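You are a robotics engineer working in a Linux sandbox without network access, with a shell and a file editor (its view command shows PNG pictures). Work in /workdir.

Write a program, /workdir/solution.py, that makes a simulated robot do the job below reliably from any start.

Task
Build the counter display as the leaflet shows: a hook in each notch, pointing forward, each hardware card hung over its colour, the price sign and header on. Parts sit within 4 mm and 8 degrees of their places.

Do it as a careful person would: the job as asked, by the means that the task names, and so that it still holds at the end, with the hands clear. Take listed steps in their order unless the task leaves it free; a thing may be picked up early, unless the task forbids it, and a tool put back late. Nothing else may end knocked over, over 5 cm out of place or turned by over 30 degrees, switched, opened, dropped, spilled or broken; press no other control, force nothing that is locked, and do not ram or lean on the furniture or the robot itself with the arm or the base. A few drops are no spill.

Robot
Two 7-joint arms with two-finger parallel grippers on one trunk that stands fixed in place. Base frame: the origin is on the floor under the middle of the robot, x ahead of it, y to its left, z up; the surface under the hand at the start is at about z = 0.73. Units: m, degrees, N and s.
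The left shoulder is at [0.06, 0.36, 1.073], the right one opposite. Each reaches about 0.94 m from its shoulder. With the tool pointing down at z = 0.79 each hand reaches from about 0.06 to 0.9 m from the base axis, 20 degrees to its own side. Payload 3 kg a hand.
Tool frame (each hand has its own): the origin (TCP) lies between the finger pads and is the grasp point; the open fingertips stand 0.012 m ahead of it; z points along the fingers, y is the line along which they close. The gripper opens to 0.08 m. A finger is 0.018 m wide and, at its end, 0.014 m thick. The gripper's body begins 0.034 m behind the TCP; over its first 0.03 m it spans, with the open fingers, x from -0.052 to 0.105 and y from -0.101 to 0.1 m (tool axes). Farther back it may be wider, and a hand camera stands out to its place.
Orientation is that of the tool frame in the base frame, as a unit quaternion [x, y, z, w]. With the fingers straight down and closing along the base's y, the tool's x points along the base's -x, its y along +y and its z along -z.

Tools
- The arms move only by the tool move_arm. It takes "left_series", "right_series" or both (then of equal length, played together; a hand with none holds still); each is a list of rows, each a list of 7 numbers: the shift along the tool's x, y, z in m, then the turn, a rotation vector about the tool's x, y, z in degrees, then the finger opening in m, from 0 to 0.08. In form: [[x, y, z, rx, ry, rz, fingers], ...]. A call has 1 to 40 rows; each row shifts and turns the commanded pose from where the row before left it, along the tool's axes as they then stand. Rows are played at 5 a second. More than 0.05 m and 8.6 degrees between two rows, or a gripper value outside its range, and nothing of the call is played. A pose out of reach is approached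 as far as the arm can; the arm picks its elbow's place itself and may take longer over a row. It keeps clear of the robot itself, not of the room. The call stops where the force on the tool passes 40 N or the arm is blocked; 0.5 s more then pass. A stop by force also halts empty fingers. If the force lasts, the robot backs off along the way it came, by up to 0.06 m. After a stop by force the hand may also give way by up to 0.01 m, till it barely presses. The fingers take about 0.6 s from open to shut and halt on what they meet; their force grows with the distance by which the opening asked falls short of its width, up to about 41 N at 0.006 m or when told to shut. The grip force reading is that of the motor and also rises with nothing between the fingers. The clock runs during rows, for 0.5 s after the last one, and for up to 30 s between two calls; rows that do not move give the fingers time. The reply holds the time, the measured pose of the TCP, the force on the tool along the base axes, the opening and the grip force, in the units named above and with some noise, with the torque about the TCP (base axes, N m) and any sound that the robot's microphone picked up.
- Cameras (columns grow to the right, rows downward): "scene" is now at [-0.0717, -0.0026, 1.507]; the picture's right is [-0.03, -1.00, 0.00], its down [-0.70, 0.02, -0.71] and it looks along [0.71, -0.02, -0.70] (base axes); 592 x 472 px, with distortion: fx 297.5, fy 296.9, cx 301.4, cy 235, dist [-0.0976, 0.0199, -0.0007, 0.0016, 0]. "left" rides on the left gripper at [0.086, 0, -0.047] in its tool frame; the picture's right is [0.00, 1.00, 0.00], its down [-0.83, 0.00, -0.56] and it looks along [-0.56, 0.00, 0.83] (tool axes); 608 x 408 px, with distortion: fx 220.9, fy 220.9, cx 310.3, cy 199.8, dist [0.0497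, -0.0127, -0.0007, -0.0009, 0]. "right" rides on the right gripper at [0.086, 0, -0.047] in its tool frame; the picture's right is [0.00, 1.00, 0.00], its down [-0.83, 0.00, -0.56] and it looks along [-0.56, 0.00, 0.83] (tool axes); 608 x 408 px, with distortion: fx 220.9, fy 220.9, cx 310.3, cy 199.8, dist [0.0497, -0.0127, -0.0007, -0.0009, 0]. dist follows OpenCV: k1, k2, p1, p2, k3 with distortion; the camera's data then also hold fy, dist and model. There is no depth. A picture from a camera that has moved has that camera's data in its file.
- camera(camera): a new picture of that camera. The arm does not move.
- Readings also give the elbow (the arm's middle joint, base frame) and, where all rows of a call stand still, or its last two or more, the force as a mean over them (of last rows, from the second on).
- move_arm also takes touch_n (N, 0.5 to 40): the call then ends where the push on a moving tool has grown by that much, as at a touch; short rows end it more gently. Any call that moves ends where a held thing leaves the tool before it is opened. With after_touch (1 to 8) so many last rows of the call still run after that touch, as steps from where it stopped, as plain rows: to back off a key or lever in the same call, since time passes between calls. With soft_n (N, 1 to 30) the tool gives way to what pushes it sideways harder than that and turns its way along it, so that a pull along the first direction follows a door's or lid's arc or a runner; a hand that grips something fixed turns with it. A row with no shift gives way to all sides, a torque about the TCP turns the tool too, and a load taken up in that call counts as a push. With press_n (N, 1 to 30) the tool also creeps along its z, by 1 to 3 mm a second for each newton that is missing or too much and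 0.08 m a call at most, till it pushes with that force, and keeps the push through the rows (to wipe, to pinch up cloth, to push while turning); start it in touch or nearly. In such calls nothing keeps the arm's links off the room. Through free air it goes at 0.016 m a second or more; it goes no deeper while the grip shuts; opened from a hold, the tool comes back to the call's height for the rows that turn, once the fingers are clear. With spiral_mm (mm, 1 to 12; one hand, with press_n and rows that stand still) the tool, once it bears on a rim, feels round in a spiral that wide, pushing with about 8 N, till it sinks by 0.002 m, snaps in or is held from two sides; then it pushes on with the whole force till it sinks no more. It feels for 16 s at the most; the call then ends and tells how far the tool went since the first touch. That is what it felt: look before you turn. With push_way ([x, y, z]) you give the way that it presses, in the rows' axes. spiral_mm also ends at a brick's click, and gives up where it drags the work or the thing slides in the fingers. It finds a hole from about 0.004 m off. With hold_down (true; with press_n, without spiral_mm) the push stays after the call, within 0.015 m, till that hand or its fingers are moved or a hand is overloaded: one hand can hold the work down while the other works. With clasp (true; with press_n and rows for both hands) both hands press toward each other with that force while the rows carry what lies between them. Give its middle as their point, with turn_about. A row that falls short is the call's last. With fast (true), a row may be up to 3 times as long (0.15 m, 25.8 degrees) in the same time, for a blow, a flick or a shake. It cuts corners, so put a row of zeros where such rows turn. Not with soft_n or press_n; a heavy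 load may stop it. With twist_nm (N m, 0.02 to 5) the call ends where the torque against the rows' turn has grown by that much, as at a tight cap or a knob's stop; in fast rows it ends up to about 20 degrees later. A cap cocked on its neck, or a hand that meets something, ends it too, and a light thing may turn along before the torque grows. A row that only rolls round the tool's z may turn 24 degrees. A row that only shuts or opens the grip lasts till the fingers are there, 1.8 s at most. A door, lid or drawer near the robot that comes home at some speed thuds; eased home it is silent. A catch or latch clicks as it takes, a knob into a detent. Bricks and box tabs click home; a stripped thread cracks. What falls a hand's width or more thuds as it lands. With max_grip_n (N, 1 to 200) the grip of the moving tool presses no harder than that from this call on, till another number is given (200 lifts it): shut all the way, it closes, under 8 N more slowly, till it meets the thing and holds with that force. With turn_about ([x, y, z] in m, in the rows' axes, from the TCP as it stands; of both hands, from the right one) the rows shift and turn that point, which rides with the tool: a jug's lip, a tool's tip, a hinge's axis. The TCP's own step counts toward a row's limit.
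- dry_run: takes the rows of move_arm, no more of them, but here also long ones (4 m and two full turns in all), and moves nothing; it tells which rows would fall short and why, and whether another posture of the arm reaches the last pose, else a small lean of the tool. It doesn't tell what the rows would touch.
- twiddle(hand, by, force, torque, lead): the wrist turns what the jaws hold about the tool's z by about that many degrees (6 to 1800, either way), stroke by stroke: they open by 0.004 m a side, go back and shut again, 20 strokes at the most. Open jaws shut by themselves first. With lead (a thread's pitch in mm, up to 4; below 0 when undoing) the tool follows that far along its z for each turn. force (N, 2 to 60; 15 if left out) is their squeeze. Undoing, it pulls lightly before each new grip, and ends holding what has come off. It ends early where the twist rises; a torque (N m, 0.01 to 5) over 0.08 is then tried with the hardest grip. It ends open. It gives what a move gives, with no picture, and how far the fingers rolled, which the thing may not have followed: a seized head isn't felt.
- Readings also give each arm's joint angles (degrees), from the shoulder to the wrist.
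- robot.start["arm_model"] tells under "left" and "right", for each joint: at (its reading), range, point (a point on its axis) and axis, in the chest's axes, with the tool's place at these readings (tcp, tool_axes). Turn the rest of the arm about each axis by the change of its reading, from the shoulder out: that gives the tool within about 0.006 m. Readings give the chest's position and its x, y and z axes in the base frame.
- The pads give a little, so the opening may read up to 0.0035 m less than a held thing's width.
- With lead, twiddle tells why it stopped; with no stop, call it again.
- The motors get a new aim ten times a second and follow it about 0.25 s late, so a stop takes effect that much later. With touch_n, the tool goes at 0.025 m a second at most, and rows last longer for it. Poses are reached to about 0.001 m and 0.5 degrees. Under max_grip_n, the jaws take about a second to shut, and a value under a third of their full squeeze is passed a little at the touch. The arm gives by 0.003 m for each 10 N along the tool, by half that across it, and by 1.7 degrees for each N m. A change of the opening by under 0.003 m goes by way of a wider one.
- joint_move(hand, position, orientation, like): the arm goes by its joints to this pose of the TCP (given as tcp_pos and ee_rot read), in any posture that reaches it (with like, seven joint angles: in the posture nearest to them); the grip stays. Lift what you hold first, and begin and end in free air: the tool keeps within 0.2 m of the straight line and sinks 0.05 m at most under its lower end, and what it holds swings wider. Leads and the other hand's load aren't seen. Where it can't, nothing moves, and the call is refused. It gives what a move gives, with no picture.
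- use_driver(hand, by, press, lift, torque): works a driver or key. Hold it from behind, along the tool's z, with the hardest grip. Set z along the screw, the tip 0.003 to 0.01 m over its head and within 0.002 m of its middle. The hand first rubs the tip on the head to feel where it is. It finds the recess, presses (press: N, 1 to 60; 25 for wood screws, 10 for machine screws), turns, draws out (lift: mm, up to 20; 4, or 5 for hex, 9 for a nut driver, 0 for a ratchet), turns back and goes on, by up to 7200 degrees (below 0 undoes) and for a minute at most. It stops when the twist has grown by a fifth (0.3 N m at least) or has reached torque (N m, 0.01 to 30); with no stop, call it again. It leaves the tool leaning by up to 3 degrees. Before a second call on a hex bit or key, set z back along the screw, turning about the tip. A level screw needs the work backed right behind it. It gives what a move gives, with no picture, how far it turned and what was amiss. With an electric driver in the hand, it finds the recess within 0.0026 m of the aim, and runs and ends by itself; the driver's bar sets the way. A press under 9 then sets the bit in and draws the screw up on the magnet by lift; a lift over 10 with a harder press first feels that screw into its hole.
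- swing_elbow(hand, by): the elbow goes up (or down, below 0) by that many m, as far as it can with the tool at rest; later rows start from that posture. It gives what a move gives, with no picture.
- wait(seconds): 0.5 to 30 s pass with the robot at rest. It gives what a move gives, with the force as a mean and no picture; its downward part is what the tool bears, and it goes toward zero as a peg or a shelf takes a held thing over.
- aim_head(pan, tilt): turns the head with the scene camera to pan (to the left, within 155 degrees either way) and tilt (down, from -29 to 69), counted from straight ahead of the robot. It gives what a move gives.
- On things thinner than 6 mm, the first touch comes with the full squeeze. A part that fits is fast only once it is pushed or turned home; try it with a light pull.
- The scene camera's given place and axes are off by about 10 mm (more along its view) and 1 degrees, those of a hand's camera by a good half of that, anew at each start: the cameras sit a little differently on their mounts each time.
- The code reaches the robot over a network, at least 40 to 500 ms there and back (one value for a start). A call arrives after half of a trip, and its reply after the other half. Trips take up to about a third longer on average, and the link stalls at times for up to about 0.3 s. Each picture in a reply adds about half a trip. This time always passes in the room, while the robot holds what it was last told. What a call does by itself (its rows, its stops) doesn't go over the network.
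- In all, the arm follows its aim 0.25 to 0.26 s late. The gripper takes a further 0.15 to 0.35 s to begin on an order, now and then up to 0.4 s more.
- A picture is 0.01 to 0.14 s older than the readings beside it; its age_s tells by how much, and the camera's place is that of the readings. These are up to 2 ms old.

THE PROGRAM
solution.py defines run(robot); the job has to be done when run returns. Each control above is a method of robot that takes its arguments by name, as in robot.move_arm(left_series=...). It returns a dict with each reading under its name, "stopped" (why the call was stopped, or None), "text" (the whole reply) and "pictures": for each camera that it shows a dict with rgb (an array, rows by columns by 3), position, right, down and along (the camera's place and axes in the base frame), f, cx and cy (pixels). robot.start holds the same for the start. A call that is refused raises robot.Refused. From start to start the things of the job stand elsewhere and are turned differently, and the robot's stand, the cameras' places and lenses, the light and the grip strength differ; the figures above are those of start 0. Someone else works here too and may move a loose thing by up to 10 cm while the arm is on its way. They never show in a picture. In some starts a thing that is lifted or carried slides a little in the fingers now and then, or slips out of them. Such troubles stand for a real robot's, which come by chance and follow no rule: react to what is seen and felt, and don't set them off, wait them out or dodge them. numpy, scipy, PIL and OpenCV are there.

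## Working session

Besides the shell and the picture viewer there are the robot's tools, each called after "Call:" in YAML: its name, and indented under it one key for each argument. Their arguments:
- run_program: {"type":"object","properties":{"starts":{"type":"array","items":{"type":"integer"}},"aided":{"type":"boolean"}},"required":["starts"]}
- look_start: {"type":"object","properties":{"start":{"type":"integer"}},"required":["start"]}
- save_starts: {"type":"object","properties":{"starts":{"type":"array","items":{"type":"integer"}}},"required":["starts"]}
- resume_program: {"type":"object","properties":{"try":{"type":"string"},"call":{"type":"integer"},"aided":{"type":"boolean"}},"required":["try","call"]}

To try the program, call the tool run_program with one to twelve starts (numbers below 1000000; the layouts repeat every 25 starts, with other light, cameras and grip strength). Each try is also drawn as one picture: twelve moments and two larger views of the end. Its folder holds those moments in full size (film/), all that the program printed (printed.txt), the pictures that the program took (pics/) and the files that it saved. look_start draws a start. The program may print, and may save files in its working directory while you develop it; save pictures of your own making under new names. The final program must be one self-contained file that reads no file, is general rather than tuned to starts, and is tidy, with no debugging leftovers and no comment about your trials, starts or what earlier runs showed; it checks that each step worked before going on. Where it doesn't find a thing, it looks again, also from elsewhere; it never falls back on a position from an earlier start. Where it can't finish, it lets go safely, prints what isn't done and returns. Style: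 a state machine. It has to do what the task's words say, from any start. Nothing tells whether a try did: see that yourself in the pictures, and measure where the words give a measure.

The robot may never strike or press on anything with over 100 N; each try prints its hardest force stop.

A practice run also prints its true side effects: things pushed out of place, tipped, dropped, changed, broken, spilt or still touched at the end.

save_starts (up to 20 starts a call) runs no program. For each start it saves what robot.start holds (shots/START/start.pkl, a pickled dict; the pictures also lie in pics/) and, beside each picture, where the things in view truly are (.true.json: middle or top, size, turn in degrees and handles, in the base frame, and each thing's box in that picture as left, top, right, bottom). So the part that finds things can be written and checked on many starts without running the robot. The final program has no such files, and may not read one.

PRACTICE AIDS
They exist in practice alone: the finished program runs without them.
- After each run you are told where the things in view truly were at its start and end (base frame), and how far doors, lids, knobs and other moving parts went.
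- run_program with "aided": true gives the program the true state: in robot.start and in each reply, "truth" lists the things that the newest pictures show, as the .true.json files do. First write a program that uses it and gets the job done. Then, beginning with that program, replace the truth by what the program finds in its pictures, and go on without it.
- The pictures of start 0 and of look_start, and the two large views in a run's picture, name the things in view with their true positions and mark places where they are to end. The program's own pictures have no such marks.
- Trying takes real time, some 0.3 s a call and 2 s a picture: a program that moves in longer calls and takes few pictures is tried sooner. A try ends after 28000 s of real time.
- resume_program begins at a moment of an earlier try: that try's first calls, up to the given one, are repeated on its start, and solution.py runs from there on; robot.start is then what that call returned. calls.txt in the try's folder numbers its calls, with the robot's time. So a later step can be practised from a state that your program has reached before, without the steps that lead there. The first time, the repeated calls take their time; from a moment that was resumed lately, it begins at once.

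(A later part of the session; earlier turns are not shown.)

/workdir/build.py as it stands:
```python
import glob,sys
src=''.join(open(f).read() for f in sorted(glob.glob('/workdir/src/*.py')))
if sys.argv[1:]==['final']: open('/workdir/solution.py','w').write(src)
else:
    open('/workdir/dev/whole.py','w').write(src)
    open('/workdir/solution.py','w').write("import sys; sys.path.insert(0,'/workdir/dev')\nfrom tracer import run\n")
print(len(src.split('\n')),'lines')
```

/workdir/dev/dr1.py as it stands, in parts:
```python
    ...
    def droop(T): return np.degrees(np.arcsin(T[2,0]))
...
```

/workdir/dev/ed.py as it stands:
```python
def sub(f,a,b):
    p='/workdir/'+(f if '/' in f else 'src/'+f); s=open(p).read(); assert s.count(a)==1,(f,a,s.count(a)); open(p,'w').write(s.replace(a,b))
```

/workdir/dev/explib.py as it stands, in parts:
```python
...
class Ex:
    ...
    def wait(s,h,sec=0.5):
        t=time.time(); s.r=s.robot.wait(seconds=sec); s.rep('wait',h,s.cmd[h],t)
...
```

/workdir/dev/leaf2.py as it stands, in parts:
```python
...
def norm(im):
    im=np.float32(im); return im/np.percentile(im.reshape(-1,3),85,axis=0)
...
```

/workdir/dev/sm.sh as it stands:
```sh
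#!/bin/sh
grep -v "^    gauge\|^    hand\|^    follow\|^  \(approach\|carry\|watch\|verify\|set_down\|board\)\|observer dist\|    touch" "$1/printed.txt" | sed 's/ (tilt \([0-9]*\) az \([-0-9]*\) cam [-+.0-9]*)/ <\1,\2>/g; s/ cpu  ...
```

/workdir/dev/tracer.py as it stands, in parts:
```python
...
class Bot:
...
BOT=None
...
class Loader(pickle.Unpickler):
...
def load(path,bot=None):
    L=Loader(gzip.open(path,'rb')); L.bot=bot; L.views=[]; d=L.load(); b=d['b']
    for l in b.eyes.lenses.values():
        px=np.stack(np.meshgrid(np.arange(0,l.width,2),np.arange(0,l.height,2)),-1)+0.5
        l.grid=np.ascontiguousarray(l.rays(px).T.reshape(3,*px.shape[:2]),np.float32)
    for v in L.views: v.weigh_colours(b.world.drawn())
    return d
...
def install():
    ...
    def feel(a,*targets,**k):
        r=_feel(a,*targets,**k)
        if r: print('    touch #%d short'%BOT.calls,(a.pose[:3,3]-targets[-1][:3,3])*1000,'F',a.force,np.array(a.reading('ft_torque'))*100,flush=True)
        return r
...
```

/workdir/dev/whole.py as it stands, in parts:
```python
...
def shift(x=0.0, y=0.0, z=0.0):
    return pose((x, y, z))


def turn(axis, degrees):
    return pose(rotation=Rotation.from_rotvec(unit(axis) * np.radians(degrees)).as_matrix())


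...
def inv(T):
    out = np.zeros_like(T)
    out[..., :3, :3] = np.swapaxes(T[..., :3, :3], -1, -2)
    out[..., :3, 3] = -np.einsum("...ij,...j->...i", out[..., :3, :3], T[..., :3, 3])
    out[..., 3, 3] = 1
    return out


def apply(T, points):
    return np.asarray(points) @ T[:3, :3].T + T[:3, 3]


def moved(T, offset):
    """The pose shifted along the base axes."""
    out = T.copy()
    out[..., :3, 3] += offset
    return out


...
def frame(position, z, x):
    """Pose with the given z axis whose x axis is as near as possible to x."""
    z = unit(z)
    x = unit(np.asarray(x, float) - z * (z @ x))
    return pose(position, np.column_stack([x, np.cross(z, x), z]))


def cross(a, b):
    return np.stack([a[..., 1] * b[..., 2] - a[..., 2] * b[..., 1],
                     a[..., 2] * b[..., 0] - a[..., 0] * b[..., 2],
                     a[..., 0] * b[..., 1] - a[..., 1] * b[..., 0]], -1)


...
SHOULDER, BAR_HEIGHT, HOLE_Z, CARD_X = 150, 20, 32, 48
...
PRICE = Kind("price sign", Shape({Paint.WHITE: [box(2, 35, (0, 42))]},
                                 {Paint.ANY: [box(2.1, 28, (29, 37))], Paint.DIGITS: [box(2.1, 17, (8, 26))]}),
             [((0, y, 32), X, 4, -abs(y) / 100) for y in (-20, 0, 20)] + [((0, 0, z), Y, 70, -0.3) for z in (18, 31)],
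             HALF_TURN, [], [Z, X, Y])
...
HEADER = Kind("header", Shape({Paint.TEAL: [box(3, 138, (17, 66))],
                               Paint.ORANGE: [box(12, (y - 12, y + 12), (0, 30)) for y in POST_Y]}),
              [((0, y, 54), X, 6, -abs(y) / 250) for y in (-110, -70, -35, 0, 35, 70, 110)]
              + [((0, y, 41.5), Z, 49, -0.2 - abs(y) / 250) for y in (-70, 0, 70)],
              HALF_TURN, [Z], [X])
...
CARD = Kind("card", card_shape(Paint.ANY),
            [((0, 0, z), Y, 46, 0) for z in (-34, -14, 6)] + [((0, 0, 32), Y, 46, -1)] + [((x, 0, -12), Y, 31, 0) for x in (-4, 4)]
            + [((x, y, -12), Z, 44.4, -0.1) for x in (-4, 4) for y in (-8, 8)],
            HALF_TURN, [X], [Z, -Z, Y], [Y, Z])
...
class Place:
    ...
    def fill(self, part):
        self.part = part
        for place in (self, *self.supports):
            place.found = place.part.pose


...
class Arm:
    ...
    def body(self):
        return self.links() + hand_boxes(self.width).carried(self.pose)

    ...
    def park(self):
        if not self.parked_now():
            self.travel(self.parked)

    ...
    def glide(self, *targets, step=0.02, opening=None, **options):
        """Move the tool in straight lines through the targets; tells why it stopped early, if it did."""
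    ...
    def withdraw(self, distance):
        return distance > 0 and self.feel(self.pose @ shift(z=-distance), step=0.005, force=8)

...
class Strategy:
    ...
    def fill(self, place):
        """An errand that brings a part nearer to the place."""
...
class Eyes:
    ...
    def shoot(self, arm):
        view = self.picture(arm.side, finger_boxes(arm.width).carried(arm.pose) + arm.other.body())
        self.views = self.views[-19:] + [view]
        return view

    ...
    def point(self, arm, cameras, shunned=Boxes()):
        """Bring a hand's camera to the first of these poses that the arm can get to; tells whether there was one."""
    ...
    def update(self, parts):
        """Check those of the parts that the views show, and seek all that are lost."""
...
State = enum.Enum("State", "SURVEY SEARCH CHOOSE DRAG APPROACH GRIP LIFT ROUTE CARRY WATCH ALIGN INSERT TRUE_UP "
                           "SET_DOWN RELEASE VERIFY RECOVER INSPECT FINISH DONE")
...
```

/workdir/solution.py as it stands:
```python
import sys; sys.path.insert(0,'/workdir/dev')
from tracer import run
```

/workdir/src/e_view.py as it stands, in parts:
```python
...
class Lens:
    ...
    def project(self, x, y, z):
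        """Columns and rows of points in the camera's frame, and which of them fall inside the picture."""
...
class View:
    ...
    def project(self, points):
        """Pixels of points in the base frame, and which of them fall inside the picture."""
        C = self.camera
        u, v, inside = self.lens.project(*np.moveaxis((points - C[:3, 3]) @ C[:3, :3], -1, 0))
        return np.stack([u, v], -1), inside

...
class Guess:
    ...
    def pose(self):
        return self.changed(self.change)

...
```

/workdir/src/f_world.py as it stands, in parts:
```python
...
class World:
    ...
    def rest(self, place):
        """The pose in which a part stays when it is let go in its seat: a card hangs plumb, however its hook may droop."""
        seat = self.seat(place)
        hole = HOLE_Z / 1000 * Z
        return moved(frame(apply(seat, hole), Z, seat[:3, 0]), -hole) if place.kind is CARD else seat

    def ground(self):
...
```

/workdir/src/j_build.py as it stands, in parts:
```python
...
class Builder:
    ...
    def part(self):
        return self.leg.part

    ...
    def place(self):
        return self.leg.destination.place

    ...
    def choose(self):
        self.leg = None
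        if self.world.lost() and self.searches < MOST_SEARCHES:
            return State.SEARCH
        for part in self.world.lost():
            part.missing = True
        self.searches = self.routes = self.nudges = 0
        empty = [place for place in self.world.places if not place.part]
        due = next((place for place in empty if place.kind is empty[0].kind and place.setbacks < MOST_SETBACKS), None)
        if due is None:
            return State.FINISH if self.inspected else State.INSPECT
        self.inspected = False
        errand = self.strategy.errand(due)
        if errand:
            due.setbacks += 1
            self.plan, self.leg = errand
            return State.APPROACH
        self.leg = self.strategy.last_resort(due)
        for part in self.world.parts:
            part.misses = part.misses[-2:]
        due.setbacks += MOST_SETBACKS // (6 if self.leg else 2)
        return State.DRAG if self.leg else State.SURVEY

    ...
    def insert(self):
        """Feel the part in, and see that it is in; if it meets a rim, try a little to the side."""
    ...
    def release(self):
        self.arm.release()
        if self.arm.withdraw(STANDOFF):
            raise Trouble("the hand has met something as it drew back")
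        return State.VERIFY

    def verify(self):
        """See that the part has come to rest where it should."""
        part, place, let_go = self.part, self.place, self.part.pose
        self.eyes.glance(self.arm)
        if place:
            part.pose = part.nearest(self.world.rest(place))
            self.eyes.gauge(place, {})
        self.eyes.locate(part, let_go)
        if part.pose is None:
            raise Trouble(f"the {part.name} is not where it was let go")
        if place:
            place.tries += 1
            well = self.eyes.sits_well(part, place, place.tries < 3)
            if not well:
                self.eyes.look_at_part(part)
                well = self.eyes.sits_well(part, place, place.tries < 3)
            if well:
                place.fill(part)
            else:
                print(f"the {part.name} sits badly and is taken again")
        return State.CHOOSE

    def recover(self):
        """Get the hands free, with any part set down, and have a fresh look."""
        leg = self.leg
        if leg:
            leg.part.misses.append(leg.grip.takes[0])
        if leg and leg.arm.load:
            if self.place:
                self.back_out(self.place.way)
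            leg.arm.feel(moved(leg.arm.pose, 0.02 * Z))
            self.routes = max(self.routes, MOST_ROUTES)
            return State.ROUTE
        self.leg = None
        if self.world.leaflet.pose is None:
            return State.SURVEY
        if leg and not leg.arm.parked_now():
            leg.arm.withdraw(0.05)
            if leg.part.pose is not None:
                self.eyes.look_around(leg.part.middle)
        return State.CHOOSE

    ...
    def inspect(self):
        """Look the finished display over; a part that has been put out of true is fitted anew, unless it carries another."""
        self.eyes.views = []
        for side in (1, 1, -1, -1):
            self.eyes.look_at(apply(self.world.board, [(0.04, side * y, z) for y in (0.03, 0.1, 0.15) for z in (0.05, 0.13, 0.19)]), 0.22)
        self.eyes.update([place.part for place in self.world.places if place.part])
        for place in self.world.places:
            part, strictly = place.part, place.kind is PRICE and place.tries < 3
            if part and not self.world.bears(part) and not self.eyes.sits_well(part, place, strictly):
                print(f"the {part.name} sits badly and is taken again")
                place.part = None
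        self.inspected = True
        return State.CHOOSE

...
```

```bash
cd /workdir; cat > dev/x_lean.py <<'E'
import sys,json; sys.path.insert(0,'/workdir/dev')
import tracer
from tracer import *
def run(robot):
    tracer.BOT=BOT=Bot(robot); d=load('/workdir/runs/017_start102/state0821_true_up.pk',BOT); tracer.B=b=d['b']; w=b.world
    V=open('/workdir/dev/variant.txt').read().strip()
    arm=b.arm; obs=arm.other; home=w.plinth@b.place.home
    tgt=apply(w.board,(0.085,0.15,0.125))
    cams=[]
    for dy in (0.13,0.15,0.17):
        for dz in (0.02,0.05,0.08):
            for dx in (0,-0.02,-0.04):
                eye=tgt+(dx,dy,dz)
                for roll in range(0,360,45): cams.append(frame(eye,tgt-eye,np.cross(Z,tgt-eye))@turn(Z,roll))
    print('pointed',b.eyes.point(obs,np.array(cams),arm.body()))
    def look(tag):
        v=b.eyes.shoot(obs); out=[]
        for z in (0.06,0.15):
            # edges of the post along x at this height
            xs=np.arange(-20,20.01,0.1); prof=0
            for dz in np.arange(-6,6.1,1):
                P=apply(w.board,np.c_[0.085+xs/1000,0*xs+0.159,0*xs+z+dz/1000]); px=v.project(P)[0]
                prof=prof+cv2.remap(np.float32(v.rgb),np.float32(px[None,:,0]),np.float32(px[None,:,1]),cv2.INTER_CUBIC)[0]
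            g=np.linalg.norm(np.gradient(prof,axis=0),axis=1); g=np.convolve(g,np.ones(7)/7,'same'); e=[]
            for s in(-9,9):
                m=np.abs(xs-s)<3.5; k=np.flatnonzero(m)[g[m].argmax()]; sl=slice(k-8,k+9); ww=g[sl]**2; e.append((xs[sl]*ww).sum()/ww.sum()-s)
            out.append(e)
        o=np.array(out); m=o.mean(1)
        t={(x['name'].split()[-1 if 'display' in x['name'] else 0],round(x['centre'][1],2)):(x['centre'][0],x['tilt']) for x in BOT.truth if any(n in x['name'] for n in('post','crossbar','header'))}
        print('%-10s low %.2f %.2f high %.2f %.2f lean %.2f foot %.2f tcp %.1f F %s'%(tag,*o.ravel(),np.degrees((m[1]-m[0])/90),m[0]-(m[1]-m[0])*44/90,arm.pose[0,3]*1000,arm.force),list(t.values()),flush=True)
    back,side=home[:3,0],1 if apply(inv(home),arm.pose[:3,3])[1]>0 else -1
    upright=moved(arm.pose,back*(back@(apply(home,b.part.shape.middle)-b.part.middle)))
    near=home@shift(y=side*0.15)
    look('start')
    exec(V)
E
cat > dev/variant.txt <<'E'
arm.feel(moved(upright,0.008*back+0.001*Z),step=0.0008,force=6); look('wedge')
arm.glide(near@turn(Z,0.6*side)@inv(near)@arm.aim); look('swing')
for k in (5,4,3,2): arm.glide(moved(upright,k/1000*back),step=0.001); look('+%d'%k)
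arm.release(); look('release')
robot.wait(seconds=3); look('3 s')
robot.wait(seconds=20); look('20 s')
arm.withdraw(0.06); look('withdrawn')
E
printf "import sys; sys.path.insert(0,'/workdir/dev')\nfrom x_lean import run\n" > solution.py; grep -n "def project" -A10 src/e_view.py | head -40
```

```text
73:    def project(self, x, y, z):
74-        """Columns and rows of points in the camera's frame, and which of them fall inside the picture."""
75-        k1, k2, p1, p2, k3 = self.dist.tolist()
76-        (fx, fy), (cx, cy) = self.focus.tolist(), self.centre.tolist()
77-        depth = np.maximum(z, 1e-3)
78-        x, y = x / depth, y / depth
79-        r2 = np.minimum(x * x + y * y, 3.5)
80-        radial = 1 + r2 * (k1 + r2 * (k2 + r2 * k3)) + 2 * (p1 * y + p2 * x)
81-        u, v = (x * radial + p2 * r2) * fx + cx, (y * radial + p1 * r2) * fy + cy
82-        return u, v, (z > 0.015) & (u > 2) & (v > 2) & (u < self.width - 3) & (v < self.height - 3)
83-
--
102:    def project(self, points):
103-        """Pixels of points in the base frame, and which of them fall inside the picture."""
104-        C = self.camera
105-        u, v, inside = self.lens.project(*np.moveaxis((points - C[:3, 3]) @ C[:3, :3], -1, 0))
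106-        return np.stack([u, v], -1), inside
107-
108-    def on_level(self, pixels, z):
109-        rays = self.lens.rays(pixels) @ self.camera[:3, :3].T
110-        return self.eye + rays * ((z - self.eye[2]) / np.minimum(rays[:, 2], -1e-3))[:, None]
111-
112-    def weigh_colours(self, known):
```

Call:
resume_program:
  try: "runs/017_start102"
  call: 821
  aided: true

```text
start 102: the program ran to its end; ended at 1285 s after 23 calls; force stops 0; side effects: none; picture: runs/019_start102/film.png
truly, at the start (base frame, m): display post middle [0.825, 0.11, 0.835], turned -90.0 degrees; display post middle [0.825, 0.19, 0.835], turned -90.0 degrees; display crossbar middle [0.689, -0.23, 0.759], turned 89.0 degrees; display hook middle [0.752, 0.163, 0.752], turned -147.0 degrees; display hook middle [0.592, 0.164, 0.752], turned 30.0 degrees; display hook middle [0.884, 0.246, 0.76], turned -66.0 degrees; display hook middle [0.62, 0.273, 0.752], turned -96.0 degrees; red hardware card middle [0.846, -0.149, 0.762], turned -73.0 degrees; yellow hardware card middle [0.665, -0.548, 0.747], turned 170.0 degrees; blue hardware card middle [0.57, -0.456, 0.747], turned -8.0 degrees; green hardware card middle [0.728, -0.448, 0.75], turned -75.0 degrees; price sign middle [0.625, -0.43, 0.761], turned -90.0 degrees; header sign middle [0.6, -0.13, 0.773], turned -90.0 degrees; counter display board middle [0.725, -0.13, 0.746], turned -90.0 degrees; display plinth middle [0.787, -0.13, 0.766], turned -90.0 degrees
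truly, at the end (base frame, m): display post middle [0.81, -0.28, 0.851], turned -90.0 degrees; display post middle [0.809, 0.02, 0.852], turned -90.0 degrees; display crossbar middle [0.809, -0.13, 0.919], turned 90.0 degrees; display hook middle [0.779, -0.096, 0.915], turned -90.0 degrees; display hook middle [0.78, -0.232, 0.915], turned -90.0 degrees; display hook middle [0.779, -0.028, 0.915], turned -90.0 degrees; display hook middle [0.779, -0.165, 0.915], turned -90.0 degrees; red hardware card middle [0.772, -0.029, 0.869], turned 91.0 degrees; yellow hardware card middle [0.774, -0.096, 0.87], turned 90.0 degrees; blue hardware card middle [0.775, -0.165, 0.87], turned 91.0 degrees; green hardware card middle [0.774, -0.232, 0.869], turned 91.0 degrees; price sign middle [0.748, -0.131, 0.777], turned -90.0 degrees; header sign middle [0.807, -0.131, 0.96], turned -90.0 degrees; display plinth middle [0.787, -0.13, 0.766], turned -90.0 degrees; counter display board middle [0.725, -0.13, 0.746], turned -90.0 degrees; counter display leaflet middle [1.048, -0.21, 0.863], turned -85.0 degrees
pointed True
start      low -2.49 1.63 high -3.48 0.34 lean -0.73 foot 0.13 tcp 809.0 F [-1.1  1.3  0.7] [(0.809, 0), (0.811, 0), (0.81, 1), (0.81, 0)]
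wedge      low -2.42 1.69 high -2.31 1.84 lean 0.08 foot -0.43 tcp 814.9 F [-4.  -0.8 -0.8] [(0.812, 1), (0.812, 1), (0.814, 0), (0.814, 1)]
swing      low -2.34 1.67 high -2.29 2.16 lean 0.17 foot -0.47 tcp 815.3 F [-3.9  0.5 -0.6] [(0.812, 1), (0.812, 1), (0.814, 0), (0.815, 1)]
+5         low -2.34 1.73 high -2.72 1.46 lean -0.20 foot -0.15 tcp 812.7 F [-1.3 -1.2  0. ] [(0.811, 1), (0.811, 1), (0.812, 0), (0.813, 0)]
+4         low -2.37 1.72 high -3.06 1.18 lean -0.39 foot -0.02 tcp 811.4 F [-0.2  0.1 -1. ] [(0.81, 0), (0.811, 1), (0.812, 1), (0.812, 0)]
+3         low -2.46 1.64 high 1.04 0.98 lean 0.90 foot -1.10 tcp 810.4 F [ 0.1  0.1 -0.1] [(0.81, 0), (0.811, 1), (0.811, 1), (0.811, 0)]
+2         low -2.40 1.76 high -3.61 0.40 lean -0.82 foot 0.31 tcp 809.3 F [ 0.2  1.  -0.1] [(0.809, 1), (0.811, 0), (0.81, 1), (0.81, 0)]
release    low -2.37 1.75 high -3.71 -0.87 lean -1.26 foot 0.66 tcp 809.2 F [-0.5  0.   0.4] [(0.81, 0), (0.81, 0), (0.809, 4), (0.808, 4)]
3 s        low -2.33 1.76 high -3.72 -1.40 lean -1.45 foot 0.83 tcp 809.2 F [-0.5  0.   0.4] [(0.81, 0), (0.81, 0), (0.809, 4), (0.808, 4)]
20 s       low -2.17 1.76 high -3.82 -1.96 lean -1.71 foot 1.11 tcp 809.2 F [-0.5  0.   0.4] [(0.81, 0), (0.81, 0), (0.809, 4), (0.808, 4)]
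withdrawn  low -2.28 1.76 high -3.85 -2.01 lean -1.70 foot 1.05 tcp 809.5 F [-0.1  0.9 -0.5] [(0.81, 0), (0.809, 1), (0.809, 4), (0.807, 4)]
```

```bash
cd /workdir; cat > dev/x_price.py <<'E'
import sys,json; sys.path.insert(0,'/workdir/dev')
import tracer
from tracer import *
def run(robot):
    tracer.T0=time.time(); tracer.BOT=BOT=Bot(robot); install(); d=load('/workdir/runs/017_start102/state0821_true_up.pk',BOT); tracer.B=b=d['b']; w=b.world
    def until(s,end):
        while s is not end: s=getattr(b,s.name.lower())()
    until(State.TRUE_UP,State.INSPECT)
    pl=[p for p in w.places if p.kind is PRICE][0]; part=pl.part; T=part.pose; pl.part=None
    until(State.CHOOSE,State.LIFT); arm=b.arm
    foot=T@shift(z=0.004)
    arm.glide(foot@turn(T[:3,:3].T@Y,10)@inv(foot)@arm.pose,step=0.002); arm.release(); arm.withdraw(0.06); arm.park()
    part.pose=T; pl.fill(part); print('---- tilted')
    b.run(State.INSPECT)
E
printf "import sys; sys.path.insert(0,'/workdir/dev')\nfrom x_price import run\n" > solution.py
```

```text
(no output)
```

Call:
resume_program:
  try: "runs/017_start102"
  call: 821
  aided: true

```text
start 102: the program ran to its end; ended at 1314 s after 39 calls; force stops 0; side effects: none; picture: runs/020_start102/film.png
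truly, at the start (base frame, m): display post middle [0.825, 0.11, 0.835], turned -90.0 degrees; display post middle [0.825, 0.19, 0.835], turned -90.0 degrees; display crossbar middle [0.689, -0.23, 0.759], turned 89.0 degrees; display hook middle [0.752, 0.163, 0.752], turned -147.0 degrees; display hook middle [0.592, 0.164, 0.752], turned 30.0 degrees; display hook middle [0.884, 0.246, 0.76], turned -66.0 degrees; display hook middle [0.62, 0.273, 0.752], turned -96.0 degrees; red hardware card middle [0.846, -0.149, 0.762], turned -73.0 degrees; yellow hardware card middle [0.665, -0.548, 0.747], turned 170.0 degrees; blue hardware card middle [0.57, -0.456, 0.747], turned -8.0 degrees; green hardware card middle [0.728, -0.448, 0.75], turned -75.0 degrees; price sign middle [0.625, -0.43, 0.761], turned -90.0 degrees; header sign middle [0.6, -0.13, 0.773], turned -90.0 degrees; counter display board middle [0.725, -0.13, 0.746], turned -90.0 degrees; display plinth middle [0.787, -0.13, 0.766], turned -90.0 degrees
truly, at the end (base frame, m): display post middle [0.809, -0.28, 0.852], turned -90.0 degrees; display post middle [0.809, 0.02, 0.852], turned -90.0 degrees; display crossbar middle [0.808, -0.13, 0.919], turned 90.0 degrees; display hook middle [0.779, -0.096, 0.915], turned -90.0 degrees; display hook middle [0.779, -0.232, 0.915], turned -90.0 degrees; display hook middle [0.779, -0.028, 0.915], turned -90.0 degrees; display hook middle [0.779, -0.164, 0.915], turned -90.0 degrees; red hardware card middle [0.772, -0.028, 0.869], turned 91.0 degrees; yellow hardware card middle [0.774, -0.096, 0.869], turned 90.0 degrees; blue hardware card middle [0.774, -0.164, 0.869], turned 91.0 degrees; green hardware card middle [0.773, -0.232, 0.869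], turned 91.0 degrees; price sign middle [0.748, -0.131, 0.777], turned -90.0 degrees; header sign middle [0.806, -0.131, 0.96], turned -90.0 degrees
  true_up #0 t=0
  verify #5 t=1251
    follow #7 header 2v trust 1.6 g/a 3.1 a 17091 e 0.63/1492 d 0.7 moved 2.8 3.1 err [ 0.8 -0.2  2. ] (yaw -90.0 tilt 4)
    gauge 2v seat [-1.3  0.6  0.3  0.  -0.  -0.5] part-seat [-2.5 -1.3  1.4 -0.  -3.8  0.5] d 0.5 err [ 0.4 -0.1  1.9] (yaw -90.0 tilt 4)
    gauge 3v seat [-1.5  0.3  0.3  0.  -0.  -0.6] part-seat [-2.2 -1.   1.1 -0.1 -3.9  0.5] d 0.4 err [0.5 0.  1.6] (yaw -90.0 tilt 4)
LEG price sign: price sign[22 -1 37] w70 left (tilt 75 az -0 cam +1.0) -> price sign (tilt 75 az -0 cam +1.0) real 34 cpu 2
  approach #11 t=1258
    follow #17 price sign 1v trust 2.9 g/a 3.9 a 4374 e 0.86/241 d 0.7 moved 0.8 0.5 err [ 1.1  0.2 -0. ] (yaw -90.0 tilt 0)
    follow #19 price sign 2v trust 3.0 g/a 3.9 a 9930 e 0.86/473 d 0.5 moved 0.5 0.5 err [0.8 0.1 0.4] (yaw -90.0 tilt 0)
---- tilted
  inspect #29 t=1289
    follow #38 red card 4v trust 1.4 g/a 1.8 a 4798 e 0.50/1244 d 0.6 moved 1.7 0.7 err [ 2.2 -1.2  2.3] (yaw 91.0 tilt 2)
    gauge 4v seat [-0.1 -0.5  0.1  0.   0.1 -0. ] part-seat [-0.1 -0.6 -0.3 -0.5 -1.  -0.1] d 0.7 err [ 1.1 -0.5  0. ] (yaw -90.0 tilt 0)
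    gauge 4v seat [ 3.8 -0.9 -1.6 -0.5 -7.4 -0.4] part-seat [-3.5  0.4 -1.4  0.4  5.8  0.9] d 0.5 err [ 2.6 -0.8  0.3] (yaw 91.0 tilt 2)
    gauge 4v seat [ 3.3  0.3 -1.6  0.3 -6.7 -0.2] part-seat [-2.7 -0.5 -0.1 -1.2  5.2  0.6] d 0.4 err [ 0.8 -0.6  1.7] (yaw 90.0 tilt 2)
    gauge 4v seat [ 3.1  0.1 -1.4  1.  -6.5 -0.7] part-seat [-1.9 -1.2 -0.2 -1.4  4.4  0.8] d 0.5 err [ 1.5 -1.4  2. ] (yaw 91.0 tilt 2)
    gauge 4v seat [ 1.4  0.1  0.   0.3 -4.6 -0.9] part-seat [-1.7 -1.4 -1.9  0.4  2.8  1.1] d 0.5 err [ 1.1 -1.7  1.8] (yaw 91.0 tilt 2)
    gauge 4v seat [-2.2 -0.5  0.1  0.  -0.  -0.2] part-seat [-2.3 -0.8  1.5  0.1 -4.   0.3] d 0.4 err [ 0.8 -0.6  0.8] (yaw -90.0 tilt 4)
  finish #38 t=1308
The display is built.
```

```bash
cd /workdir; ls shots/0 shots/0/pics start0 start0/pics; python - <<'E'
import json,glob
f=sorted(glob.glob('shots/0/pics/*scene*.true.json'))[0]
d=json.load(open(f)); 
print(type(d), d.keys() if isinstance(d,dict) else len(d))
t=d if isinstance(d,list) else d.get('things',d)
for x in (t if isinstance(t,list) else [])[:30]:
    if any(w in x['name'] for w in ('header','crossbar','plinth')): print(x)
print([x['name'] for x in t] if isinstance(t,list) else str(t)[:1500])
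E
```

```text
shots/0:
pics
start.pkl

shots/0/pics:
000_left.json
000_left.png
000_left.true.json
000_right.json
000_right.png
000_right.true.json
000_scene.json
000_scene.png
000_scene.true.json

start0:
pics

start0/pics:
000_left.json
000_left.png
000_right.json
000_right.png
000_scene.json
000_scene.png
<class 'dict'> dict_keys(['time_s', 'things'])
{'name': 'display crossbar', 'centre': [0.665, -0.03, 0.76], 'size': [0.324, 0.024, 0.024], 'yaw': -90.0, 'tilt': 0, 'foot_top_z': [0.748, 0.772], 'box': [251, 237, 344, 247]}
{'name': 'header sign', 'centre': [0.544, 0.103, 0.768], 'size': [0.324, 0.024, 0.066], 'yaw': -86.0, 'tilt': 2, 'foot_top_z': [0.73, 0.807], 'box': [207, 256, 308, 282]}
{'name': 'display plinth', 'centre': [0.787, -0.03, 0.766], 'size': [0.34, 0.11, 0.052], 'yaw': -90.0, 'tilt': 0, 'foot_top_z': [0.74, 0.792], 'box': [251, 206, 342, 233]}
['display post', 'display post', 'display crossbar', 'display hook', 'display hook', 'display hook', 'display hook', 'red hardware card', 'yellow hardware card', 'blue hardware card', 'green hardware card', 'price sign', 'header sign', 'counter display board', 'display plinth']
```

View /workdir/start0/pics/000_scene.png

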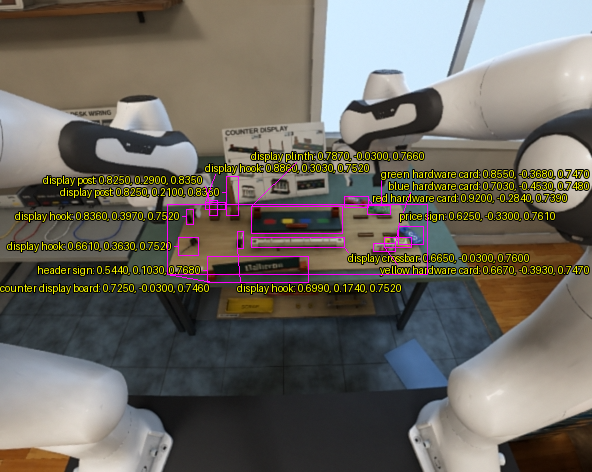

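```bash
cd /workdir; cat > dev/variant.txt <<'E'
arm.feel(moved(upright,0.008*back+0.001*Z),step=0.0008,force=6); look('wedge')
arm.glide(near@turn(Z,0.6*side)@inv(near)@arm.aim); look('swing')
arm.glide(moved(arm.pose,-0.002*back-0.001*Z),step=0.001); look('ease')
arm.release(); look('release')
robot.wait(seconds=3); look('3 s')
arm.withdraw(0.06); look('withdrawn')
robot.wait(seconds=15); look('22 s')
robot.wait(seconds=30); look('52 s')
robot.wait(seconds=30); look('82 s')
E
printf "import sys; sys.path.insert(0,'/workdir/dev')\nfrom x_lean import run\n" > solution.py
```

```text
(no output)
```

Call:
resume_program:
  try: "runs/017_start102"
  call: 821
  aided: true

```text
start 102: the program ran to its end; ended at 1338 s after 21 calls; force stops 0; side effects: none; picture: runs/021_start102/film.png
truly, at the start (base frame, m): display post middle [0.825, 0.11, 0.835], turned -90.0 degrees; display post middle [0.825, 0.19, 0.835], turned -90.0 degrees; display crossbar middle [0.689, -0.23, 0.759], turned 89.0 degrees; display hook middle [0.752, 0.163, 0.752], turned -147.0 degrees; display hook middle [0.592, 0.164, 0.752], turned 30.0 degrees; display hook middle [0.884, 0.246, 0.76], turned -66.0 degrees; display hook middle [0.62, 0.273, 0.752], turned -96.0 degrees; red hardware card middle [0.846, -0.149, 0.762], turned -73.0 degrees; yellow hardware card middle [0.665, -0.548, 0.747], turned 170.0 degrees; blue hardware card middle [0.57, -0.456, 0.747], turned -8.0 degrees; green hardware card middle [0.728, -0.448, 0.75], turned -75.0 degrees; price sign middle [0.625, -0.43, 0.761], turned -90.0 degrees; header sign middle [0.6, -0.13, 0.773], turned -90.0 degrees; counter display board middle [0.725, -0.13, 0.746], turned -90.0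 degrees; display plinth middle [0.787, -0.13, 0.766], turned -90.0 degrees
truly, at the end (base frame, m): display post middle [0.809, -0.28, 0.852], turned -90.0 degrees; display post middle [0.809, 0.02, 0.852], turned -90.0 degrees; display crossbar middle [0.808, -0.13, 0.918], turned 90.0 degrees; display hook middle [0.779, -0.096, 0.915], turned -90.0 degrees; display hook middle [0.779, -0.232, 0.915], turned -90.0 degrees; display hook middle [0.779, -0.028, 0.915], turned -90.0 degrees; display hook middle [0.779, -0.164, 0.915], turned -90.0 degrees; red hardware card middle [0.771, -0.028, 0.869], turned 90.0 degrees; yellow hardware card middle [0.773, -0.096, 0.87], turned 90.0 degrees; blue hardware card middle [0.774, -0.164, 0.87], turned 91.0 degrees; green hardware card middle [0.773, -0.232, 0.87], turned 91.0 degrees; price sign middle [0.748, -0.131, 0.777], turned -90.0 degrees; header sign middle [0.806, -0.131, 0.959], turned -90.0 degrees; display plinth middle [0.787, -0.13, 0.766], turned -90.0 degrees; counter display board middle [0.725, -0.13, 0.746], turned -90.0 degrees; counter display leaflet middle [1.048, -0.21, 0.863], turned -85.0 degrees
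pointed True
start      low -2.86 1.48 high 0.54 0.31 lean 0.71 foot -1.24 tcp 809.2 F [-1.   1.3  1.3] [(0.809, 0), (0.811, 1), (0.811, 0), (0.811, 0)]
wedge      low -2.48 1.57 high -2.30 1.71 lean 0.10 foot -0.53 tcp 814.8 F [-2.1 -0.8  0. ] [(0.812, 1), (0.812, 1), (0.813, 0), (0.814, 0)]
swing      low -2.49 1.55 high -2.21 2.03 lean 0.24 foot -0.65 tcp 815.2 F [-3.4  0.6 -0.9] [(0.812, 1), (0.812, 1), (0.814, 0), (0.815, 1)]
ease       low -2.52 1.62 high -2.99 1.34 lean -0.24 foot -0.26 tcp 812.2 F [0.  0.1 2.4] [(0.81, 0), (0.811, 1), (0.812, 0), (0.813, 1)]
release    low -2.66 1.58 high -3.44 -0.73 lean -0.98 foot 0.21 tcp 812.5 F [ 0.2 -0.5 -0.2] [(0.81, 0), (0.81, 0), (0.81, 2), (0.809, 2)]
3 s        low -2.66 1.56 high -3.51 -0.74 lean -1.00 foot 0.21 tcp 812.5 F [ 0.2 -0.5 -0.2] [(0.81, 0), (0.81, 0), (0.81, 2), (0.809, 2)]
withdrawn  low -2.50 1.56 high -2.29 -2.21 lean -1.13 foot 0.40 tcp 813.0 F [ 0.4  0.6 -0.4] [(0.809, 1), (0.809, 1), (0.808, 4), (0.806, 4)]
22 s       low -2.62 1.57 high -2.29 -2.16 lean -1.09 foot 0.31 tcp 813.0 F [ 0.4  0.6 -0.4] [(0.809, 1), (0.809, 1), (0.808, 4), (0.806, 4)]
52 s       low -2.61 1.58 high -2.30 -2.16 lean -1.09 foot 0.33 tcp 813.0 F [ 0.4  0.6 -0.4] [(0.809, 1), (0.809, 1), (0.808, 4), (0.806, 4)]
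82 s       low -2.60 1.59 high -2.30 -2.16 lean -1.10 foot 0.34 tcp 813.0 F [ 0.4  0.6 -0.4] [(0.809, 1), (0.809, 1), (0.808, 4), (0.806, 4)]
```

```bash
cd /workdir; python - <<'E'
s=open('dev/x_price.py').read()
a=s.index("    until(State.CHOOSE,State.LIFT)")
s=s[:a]+"    b.run(State.CHOOSE)\n"
open('dev/x_price.py','w').write(s)
E
printf "import sys; sys.path.insert(0,'/workdir/dev')\nfrom x_price import run\n" > solution.py
```

```text
(no output)
```

Call:
resume_program:
  try: "runs/017_start102"
  call: 821
  aided: true

```text
start 102: the program ran to its end; ended at 1351 s after 76 calls; force stops 0; side effects: none; picture: runs/022_start102/film.png
truly, at the start (base frame, m): display post middle [0.825, 0.11, 0.835], turned -90.0 degrees; display post middle [0.825, 0.19, 0.835], turned -90.0 degrees; display crossbar middle [0.689, -0.23, 0.759], turned 89.0 degrees; display hook middle [0.752, 0.163, 0.752], turned -147.0 degrees; display hook middle [0.592, 0.164, 0.752], turned 30.0 degrees; display hook middle [0.884, 0.246, 0.76], turned -66.0 degrees; display hook middle [0.62, 0.273, 0.752], turned -96.0 degrees; red hardware card middle [0.846, -0.149, 0.762], turned -73.0 degrees; yellow hardware card middle [0.665, -0.548, 0.747], turned 170.0 degrees; blue hardware card middle [0.57, -0.456, 0.747], turned -8.0 degrees; green hardware card middle [0.728, -0.448, 0.75], turned -75.0 degrees; price sign middle [0.625, -0.43, 0.761], turned -90.0 degrees; header sign middle [0.6, -0.13, 0.773], turned -90.0 degrees; counter display board middle [0.725, -0.13, 0.746], turned -90.0 degrees; display plinth middle [0.787, -0.13, 0.766], turned -90.0 degrees
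truly, at the end (base frame, m): display post middle [0.809, -0.28, 0.852], turned -90.0 degrees; display post middle [0.809, 0.02, 0.852], turned -90.0 degrees; display crossbar middle [0.808, -0.13, 0.919], turned 90.0 degrees; display hook middle [0.779, -0.096, 0.915], turned -90.0 degrees; display hook middle [0.779, -0.232, 0.915], turned -90.0 degrees; display hook middle [0.779, -0.028, 0.915], turned -90.0 degrees; display hook middle [0.779, -0.164, 0.915], turned -90.0 degrees; red hardware card middle [0.772, -0.028, 0.869], turned 91.0 degrees; yellow hardware card middle [0.774, -0.096, 0.869], turned 90.0 degrees; blue hardware card middle [0.774, -0.164, 0.869], turned 91.0 degrees; green hardware card middle [0.773, -0.232, 0.869], turned 91.0 degrees; price sign middle [0.748, -0.13, 0.777], turned -90.0 degrees; header sign middle [0.806, -0.131, 0.96], turned -90.0 degrees
32 2v trust 2.6 g/a 3.3 a 6416 e 0.81/365 d 1.0 slid [-0.1  0.3 -0.3 -0.1 -0.1 -0.1] err [ 0.8 -0.3  0.5] (yaw -90.0 tilt 1)
    gauge 2v seat [-0.4  0.3  0.1 -0.  -0.1 -0. ] part-seat [ 0.1 -0.2 36.3 -0.5 -0.2 -0. ] d 0.9 err [ 0.8 -0.4  0.6] (yaw -90.0 tilt 1)
    hand #38 2v trust 3.0 g/a 3.0 a 6530 e 0.86/390 d 1.0 slid [-0.1  0.  -0.7  0.4 -0.2  1.1] err [0.1 0.1 0.5] (yaw -90.0 tilt 1)
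    gauge 2v seat [-0.4  0.3  0.2 -0.1 -0.1 -0. ] part-seat [ 0.6  0.1 15.4  0.7  0.4  0. ] d 0.9 err [0.3 0.  0.8] (yaw -90.0 tilt 1)
    touch #42 short [ 0.3 -0.9 27.6] F [0.2 0.1 0.1] [1. 3. 1.]
    hand #49 2v trust 3.0 g/a 2.9 a 6548 e 0.86/389 d 1.0 slid [ 0.1  0.   0.6  0.3 -0.1  0.8] err [ 1.1 -0.3  0.9] (yaw -90.0 tilt 1)
    gauge 2v seat [-0.5  0.2  0.2 -0.1 -0.1 -0. ] part-seat [ 0.2 -0.1 15.9  0.8 -0.1  0.1] d 0.8 err [ 0.9 -0.3  1.3] (yaw -90.0 tilt 1)
    touch #53 short [ 0.4  0.  21.2] F [-0.4  0.2  1.7] [5. 0. 3.]
    hand #55 2v trust 2.1 g/a 2.8 a 6295 e 0.72/355 d 1.0 slid [-0.6  0.   0.5 -0.5  0.5 -0.8] err [ 0.5 -0.4  1. ] (yaw -90.0 tilt 1)
    gauge 2v seat [-0.4  0.5  0.4 -0.1 -0.1 -0.1] part-seat [ 0.7 -0.5  0.7 -1.  -0.7  0. ] d 0.8 err [ 0.4 -0.4  1.2] (yaw -90.0 tilt 1)
  verify #57 t=1318
    follow #59 price sign 2v trust 2.6 g/a 4.0 a 4710 e 0.80/344 d 0.6 moved 1.1 1.0 err [ 1.6 -0.4  0.2] (yaw -90.0 tilt 0)
    gauge 2v seat [-0.3  0.1  0.4 -0.   0.1 -0. ] part-seat [ 0.6 -0.1 -0.  -0.2 -1.8 -0. ] d 0.5 err [ 1.5 -0.4  0.6] (yaw -90.0 tilt 0)
  inspect #59 t=1318
    follow #75 red card 4v trust 1.8 g/a 1.7 a 5053 e 0.57/1415 d 0.6 moved 3.0 0.9 err [ 0.6 -0.3  1.5] (yaw 91.0 tilt 2)
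    gauge 4v seat [-0.1 -0.4  0.2 -0.1  0.1 -0.1] part-seat [ 0.1  0.  -0.4  0.7 -0.9  0.2] d 0.7 err [ 1.2 -0.8  0.1] (yaw -90.0 tilt 0)
    gauge 4v seat [ 4.6 -0.7 -2.3 -0.6 -8.2 -0.1] part-seat [-6.1  0.3  1.3  0.5  6.7  0.4] d 0.4 err [ 0.5 -0.8  1.9] (yaw 91.0 tilt 2)
    gauge 4v seat [ 3.7 -0.2 -1.7 -1.1 -7.1 -1. ] part-seat [-3.4  0.1  0.3  0.2  6.   1.1] d 0.4 err [ 0.4 -0.4  2. ] (yaw 90.0 tilt 2)
    gauge 4v seat [ 4.6 -0.6 -2.3 -0.  -8.5  0. ] part-seat [-3.4 -0.4  1.5 -0.5  6.5  0.6] d 0.4 err [ 1.2 -1.4  2.4] (yaw 91.0 tilt 2)
    gauge 4v seat [ 4.1  1.1 -2.   1.6 -7.8 -0.3] part-seat [-4.4 -1.7  0.9 -0.4  6.1  0.9] d 0.4 err [ 0.9 -1.1  2.1] (yaw 91.0 tilt 2)
    gauge 4v seat [-2.4  0.   0.2  0.  -0.  -0.1] part-seat [-1.8 -0.9  1.3 -0.  -4.2  0.1] d 0.4 err [ 1.  -0.3  0.7] (yaw -90.0 tilt 4)
  finish #75 t=1346
The display is built.
```

```bash
cd /workdir/dev; cat > e1.py <<'E'
from ed import sub
sub('f_world.py','''        """The pose in which a part stays when it is let go in its seat: a card hangs plumb, however its hook may droop."""
        seat = self.seat(place)
        hole = HOLE_Z / 1000 * Z
        return moved(frame(apply(seat, hole), Z, seat[:3, 0]), -hole) if place.kind is CARD else seat
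''','''        """The pose in which a part stays when it is let go in its seat.

        A card hangs plumb, however its hook may droop; the header tips forward with the laden crossbar."""
        seat, hole = self.seat(place), HOLE_Z / 1000 * Z
        if place.kind is CARD:
            return moved(frame(apply(seat, hole), Z, seat[:3, 0]), -hole)
        return seat @ turn(Y, -3 * (place.kind is HEADER))
''')
sub('j_build.py','''        if due is None:
            return State.FINISH if self.inspected else State.INSPECT
        self.inspected = False
        errand = self.strategy.errand(due)
''','''        if due in (None, self.world.places[-1]) and not self.inspected:
            return State.INSPECT
        if due is None:
            return State.FINISH
        self.inspected = due is self.world.places[-1]
        errand = self.strategy.errand(due)
''')
sub('j_build.py','''        leg = self.leg
        if leg:
            leg.part.misses''','''        leg, self.inspected = self.leg, False
        if leg:
            leg.part.misses''')
sub('j_build.py','''        """Look the finished display over; a part that has been put out of true is fitted anew, unless it carries another."""''',
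'''        """Look the display over before it is topped off; a part out of true is fitted anew, unless it carries another."""''')
sub('j_build.py','''                print(f"the {part.name} sits badly and is taken again")
        return State.CHOOSE

    def recover''','''                print(f"the {part.name} sits badly and is taken again")
        if part.kind is HEADER:
            self.eyes.update([other.part for other in self.world.places if other.part and other.kind is CARD])
        return State.CHOOSE

    def recover''')
E
python e1.py; cd ..; python build.py; rm dev/resume.txt; cd dev; timeout 550 python mock.py 10 0.1 4 2>&1 | tail -12 | cut -c1-170
```

```text
2763 lines
```

```bash
cd /workdir; sed -n 1,200p dev/mock.py | tail -30; ls -t runs | head -3; tail -5 runs/mock10_4/printed.txt 2>/dev/null | cut -c1-160
```

```text
            s.aim[h]=aim
            if s.load[h] and r[6]>s.wd[h]: p=s.load[h][0]; s.load[h]=None; s.drop(p)
            if not s.load[h]:
                if r[6]==0 and s.wd[h]>0:
                    T=s.tool(h); best=None
                    for p in s.w.parts:
                        g=p.kind.grips; L=inv(p.pose)@T
                        d=np.linalg.norm(g.poses[:,:3,3]-L[:3,3],axis=1)+0.01*np.abs(g.poses[:,:3,:3]-L[:3,:3]).max((1,2))
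                        for tw in p.kind.twins[1:0]: pass
                        if d.min()<0.012 and (not best or d.min()<best[0]): best=(d.min(),p,g.only([d.argmin()]))
                    if best:
                        _,p,g=best; v=untwist(inv(g.poses[0])@inv(p.pose)@T)*(1,0,1,0,1,0); s.load[h]=(p,inv(g.poses[0]@twist(v))); s.wd[h]=g.widths[0]-0.0005; s.carry(h); continue
                s.wd[h]=r[6]
        return s.reply()
    def camera(s,camera):
        p=dict(s.start['pictures'][camera]); p.pop('tag',None); b=s.w.drawn()
        for h in s.q:
            b+=(finger_boxes(s.wd[h]) if h==camera else hand_boxes(s.wd[h])).carried(s.tool(h))
        if camera!='scene':
            C=s.tool(camera)@s.mount[camera]; p.update(position=C[:3,3],right=C[:3,0],down=C[:3,1],along=C[:3,2])
        v=View.__new__(View); v.given=given_pose(p); v.lens=L=s.lens[camera]; d,paints=v.render(b)
        d=np.minimum(d,3); P=(L.grid*d).transpose(1,2,0); n=unit(cross(np.diff(P,axis=0,append=P[-1:]),np.diff(P,axis=1,append=P[:,-1:])))@v.given[:3,:3].T
        im=COL[paints]*(0.8+0.3*np.abs(n[...,2:])-0.15*np.abs(n[...,:1])); im=cv2.GaussianBlur(np.float32(im),(0,0),0.8)
        p['rgb']=np.uint8(np.clip(cv2.resize(im,(L.width,L.height),interpolation=cv2.INTER_AREA)+s.rnd.normal(0,1.5,(L.height,L.width,1)),0,255))
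        r=s.reply(); r['pictures']={camera:p}; r['truth']=[dict(name=q.name,centre=q.middle.tolist(),yaw=0,tilt=round(angle(q.pose[:3,2],Z))) for q in s.w.parts]; return r
if __name__=='__main__':
    n=int(sys.argv[1]); rate=float((sys.argv[2:] or [0])[0]); seed=int((sys.argv[3:] or [0])[0])
    d='/workdir/runs/mock%d_%d'%(n,seed); shutil.rmtree(d,ignore_errors=True); os.makedirs(d); os.chdir(d); sys.stdout=open('printed.txt','w',1); sys.stderr=sys.stdout
    tracer.OPT.update(troubles=99,seconds=9999); m=Mock(n,rate,seed); tracer.run(m)
    m.w.take_stock(); print('TRUE:',[p.name for p in m.w.places if not p.part] or 'all in place')
mock10_4
022_start102
021_start102
    gauge 4v seat [ 1.8 -0.3 -0.8  0.   0.2 -0. ] part-seat [-0.2  0.9 -0.2  2.6 -0.7 -0.9] d 0.4 err [-0.1  0.4 -0.2] (yaw 0 tilt 2)
  finish #629 t=1029
Not done: hook over red, red card, yellow card, blue card, green card, header
end t=1035 real 149 cpu 150 mem 392 calls 631 pics 215 troubles 4
TRUE: ['hook over red', 'red card', 'yellow card', 'blue card', 'green card', 'header']
```

```bash
cd /workdir; sh dev/sm.sh runs/mock10_4 190 | cut -c1-190 | tail -50; grep -n "def drop" -A14 dev/mock.py
```

```text
   ! slow joint_move #360 dq 17 extra 1.7 cpu 0.1 w 0
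LEG hook over green: hook[-165  317    7] w21 right <59,49> -> hook over green <30,90> real 94
   MOCK: slide hook [-0.9 -0.   2.   0.  -5.   0. ]
   ! slow joint_move #384 dq 7 extra 2.0 cpu 0.0 w 20
   ! slow joint_move #386 dq 3 extra 1.5 cpu 0.6 w 20
   ! slow joint_move #394 dq 8 extra 2.0 cpu 0.0 w 20
   ! slow joint_move #396 dq 6 extra 1.4 cpu 0.6 w 20
LEG hook over blue: hook[ 90 369  12] w21 left <0,-160> -> [-150.  300.   12.] <0,-25> real 105
   ! slow joint_move #414 dq 18 extra 1.7 cpu 0.0 w 29
   ! slow joint_move #425 dq 24 extra 1.6 cpu 0.0 w 29
   ! slow joint_move #432 dq 33 extra 1.4 cpu 0.0 w 20
   ! slow joint_move #433 dq 33 extra 1.4 cpu 0.0 w 20
LEG hook over blue: hook[-150  300   12] w21 right <30,1> -> hook over blue <30,89> real 109
   MOCK: slide hook [  1.5   0.   -1.8   0.  -13.    0. ]
   ! slow joint_move #456 dq 18 extra 1.7 cpu 0.0 w 20
  RE-ROUTE hook over blue: hook[ 58 -36 227] w21 right <18,89> -> [-150.  300.   12.] <42,-0> real 112
   ! slow joint_move #462 dq 17 extra 1.6 cpu 0.1 w 20
   ! slow joint_move #463 dq 34 extra 1.4 cpu 0.0 w 20
   ! slow joint_move #464 dq 34 extra 1.4 cpu 0.0 w 20
   ! slow joint_move #465 dq 34 extra 1.4 cpu 0.0 w 20
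   ! slow joint_move #466 dq 34 extra 1.4 cpu 0.0 w 20
   ! slow joint_move #467 dq 34 extra 1.4 cpu 0.0 w 20
LEG hook over blue: hook[-150  300   12] w21 right <30,-0> -> hook over blue <30,89> real 114
   ! slow joint_move #488 dq 18 extra 1.7 cpu 0.0 w 20
LEG hook over yellow: hook[-36  14   8] w3~ left <15,10> -> [-150.  275.    8.] <15,90> real 120
   ! slow joint_move #506 dq 10 extra 1.9 cpu 0.0 w 11
   ! slow joint_move #516 dq 33 extra 1.4 cpu 0.0 w 3
   ! slow joint_move #517 dq 33 extra 1.4 cpu 0.0 w 3
   ! slow joint_move #518 dq 8 extra 2.0 cpu 0.0 w 3
LEG hook over yellow: hook[-150  275    8] w21 right <60,0> -> hook over yellow <30,89> real 122
LEG hook over yellow: hook[-146  276    8] w21 right <60,5> -> hook over yellow <30,89> real 123
   ! slow joint_move #529 dq 8 extra 1.4 cpu 0.6 w 29
   ! slow joint_move #539 dq 33 extra 1.4 cpu 0.0 w 20
   ! slow joint_move #540 dq 33 extra 1.4 cpu 0.0 w 20
   ! slow joint_move #541 dq 19 extra 1.7 cpu 0.0 w 20
NO ERRAND for hook over red
  survey #556 t=906
   ! slow joint_move #559 dq 27 extra 1.5 cpu 0.0 w 11
   ! slow joint_move #575 dq 29 extra 1.5 cpu 0.0 w 29
   ! slow joint_move #581 dq 7 extra 1.9 cpu 0.1 w 29
NO ERRAND for hook over red
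  survey #590 t=966
   ! slow joint_move #599 dq 22 extra 1.6 cpu 0.1 w 11
   ! slow joint_move #606 dq 32 extra 1.4 cpu 0.0 w 29
   ! slow joint_move #613 dq 6 extra 2.0 cpu 0.0 w 29
  inspect #621 t=1017
  finish #629 t=1029
Not done: hook over red, red card, yellow card, blue card, green card, header
end t=1035 real 149 cpu 150 mem 392 calls 631 pics 215 troubles 4
TRUE: ['hook over red', 'red card', 'yellow card', 'blue card', 'green card', 'header']
42:    def drop(s,p):
43-        if p.kind is CARD:
44-            for pl in s.w.places:
45-                if pl.kind is CARD and within(p.miss(s.w.board@pl.home),0.008,15): p.pose=moved(p.pose,Z*((s.w.board@pl.home)[2,3]-p.pose[2,3])); return
46-        P=np.array([moved(p.pose,-z*Z) for z in np.arange(0,0.4,0.0003)]); g=p.shape.solid.gaps(P,s.obst(p),0.001); k=(g<min(g[0],0)-0.0004).argmax()
47-        if k>50:
48-            print('   MOCK: fell',p.name,k*0.3)
49-            for _ in range(200):
50-                T=moved(turn(Z,s.rnd.uniform(0,360))@(p.kind.stable or p.kind.rests[1:])[0],[*(p.middle[:2]+s.rnd.normal(0,0.04,2)),0.74])
51-                if p.shape.solid.gaps(T[None],s.w.things(p),0.01)[0]>0.002 and p.shape.solid.gaps(T[None],s.w.ground(),0.01)[0]<0.001: p.pose=T; return
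52-        p.pose=P[max(k-1,0)]
53-        if p.middle[2]<0.77 and p.kind in(HOOK,CARD):
54-            F=Finder(s.w,p,[]); p.pose=F.lowered(F.straightened(p.pose))
55-    def joint_move(s,hand,position,orientation,like):
56-        T=pose(position,Rotation.from_quat(orientation).as_matrix()); q,ok=s.ch[hand].solve(T,np.radians([like])); q0=s.q[hand]; d0=min(s.depth(hand),0)
```

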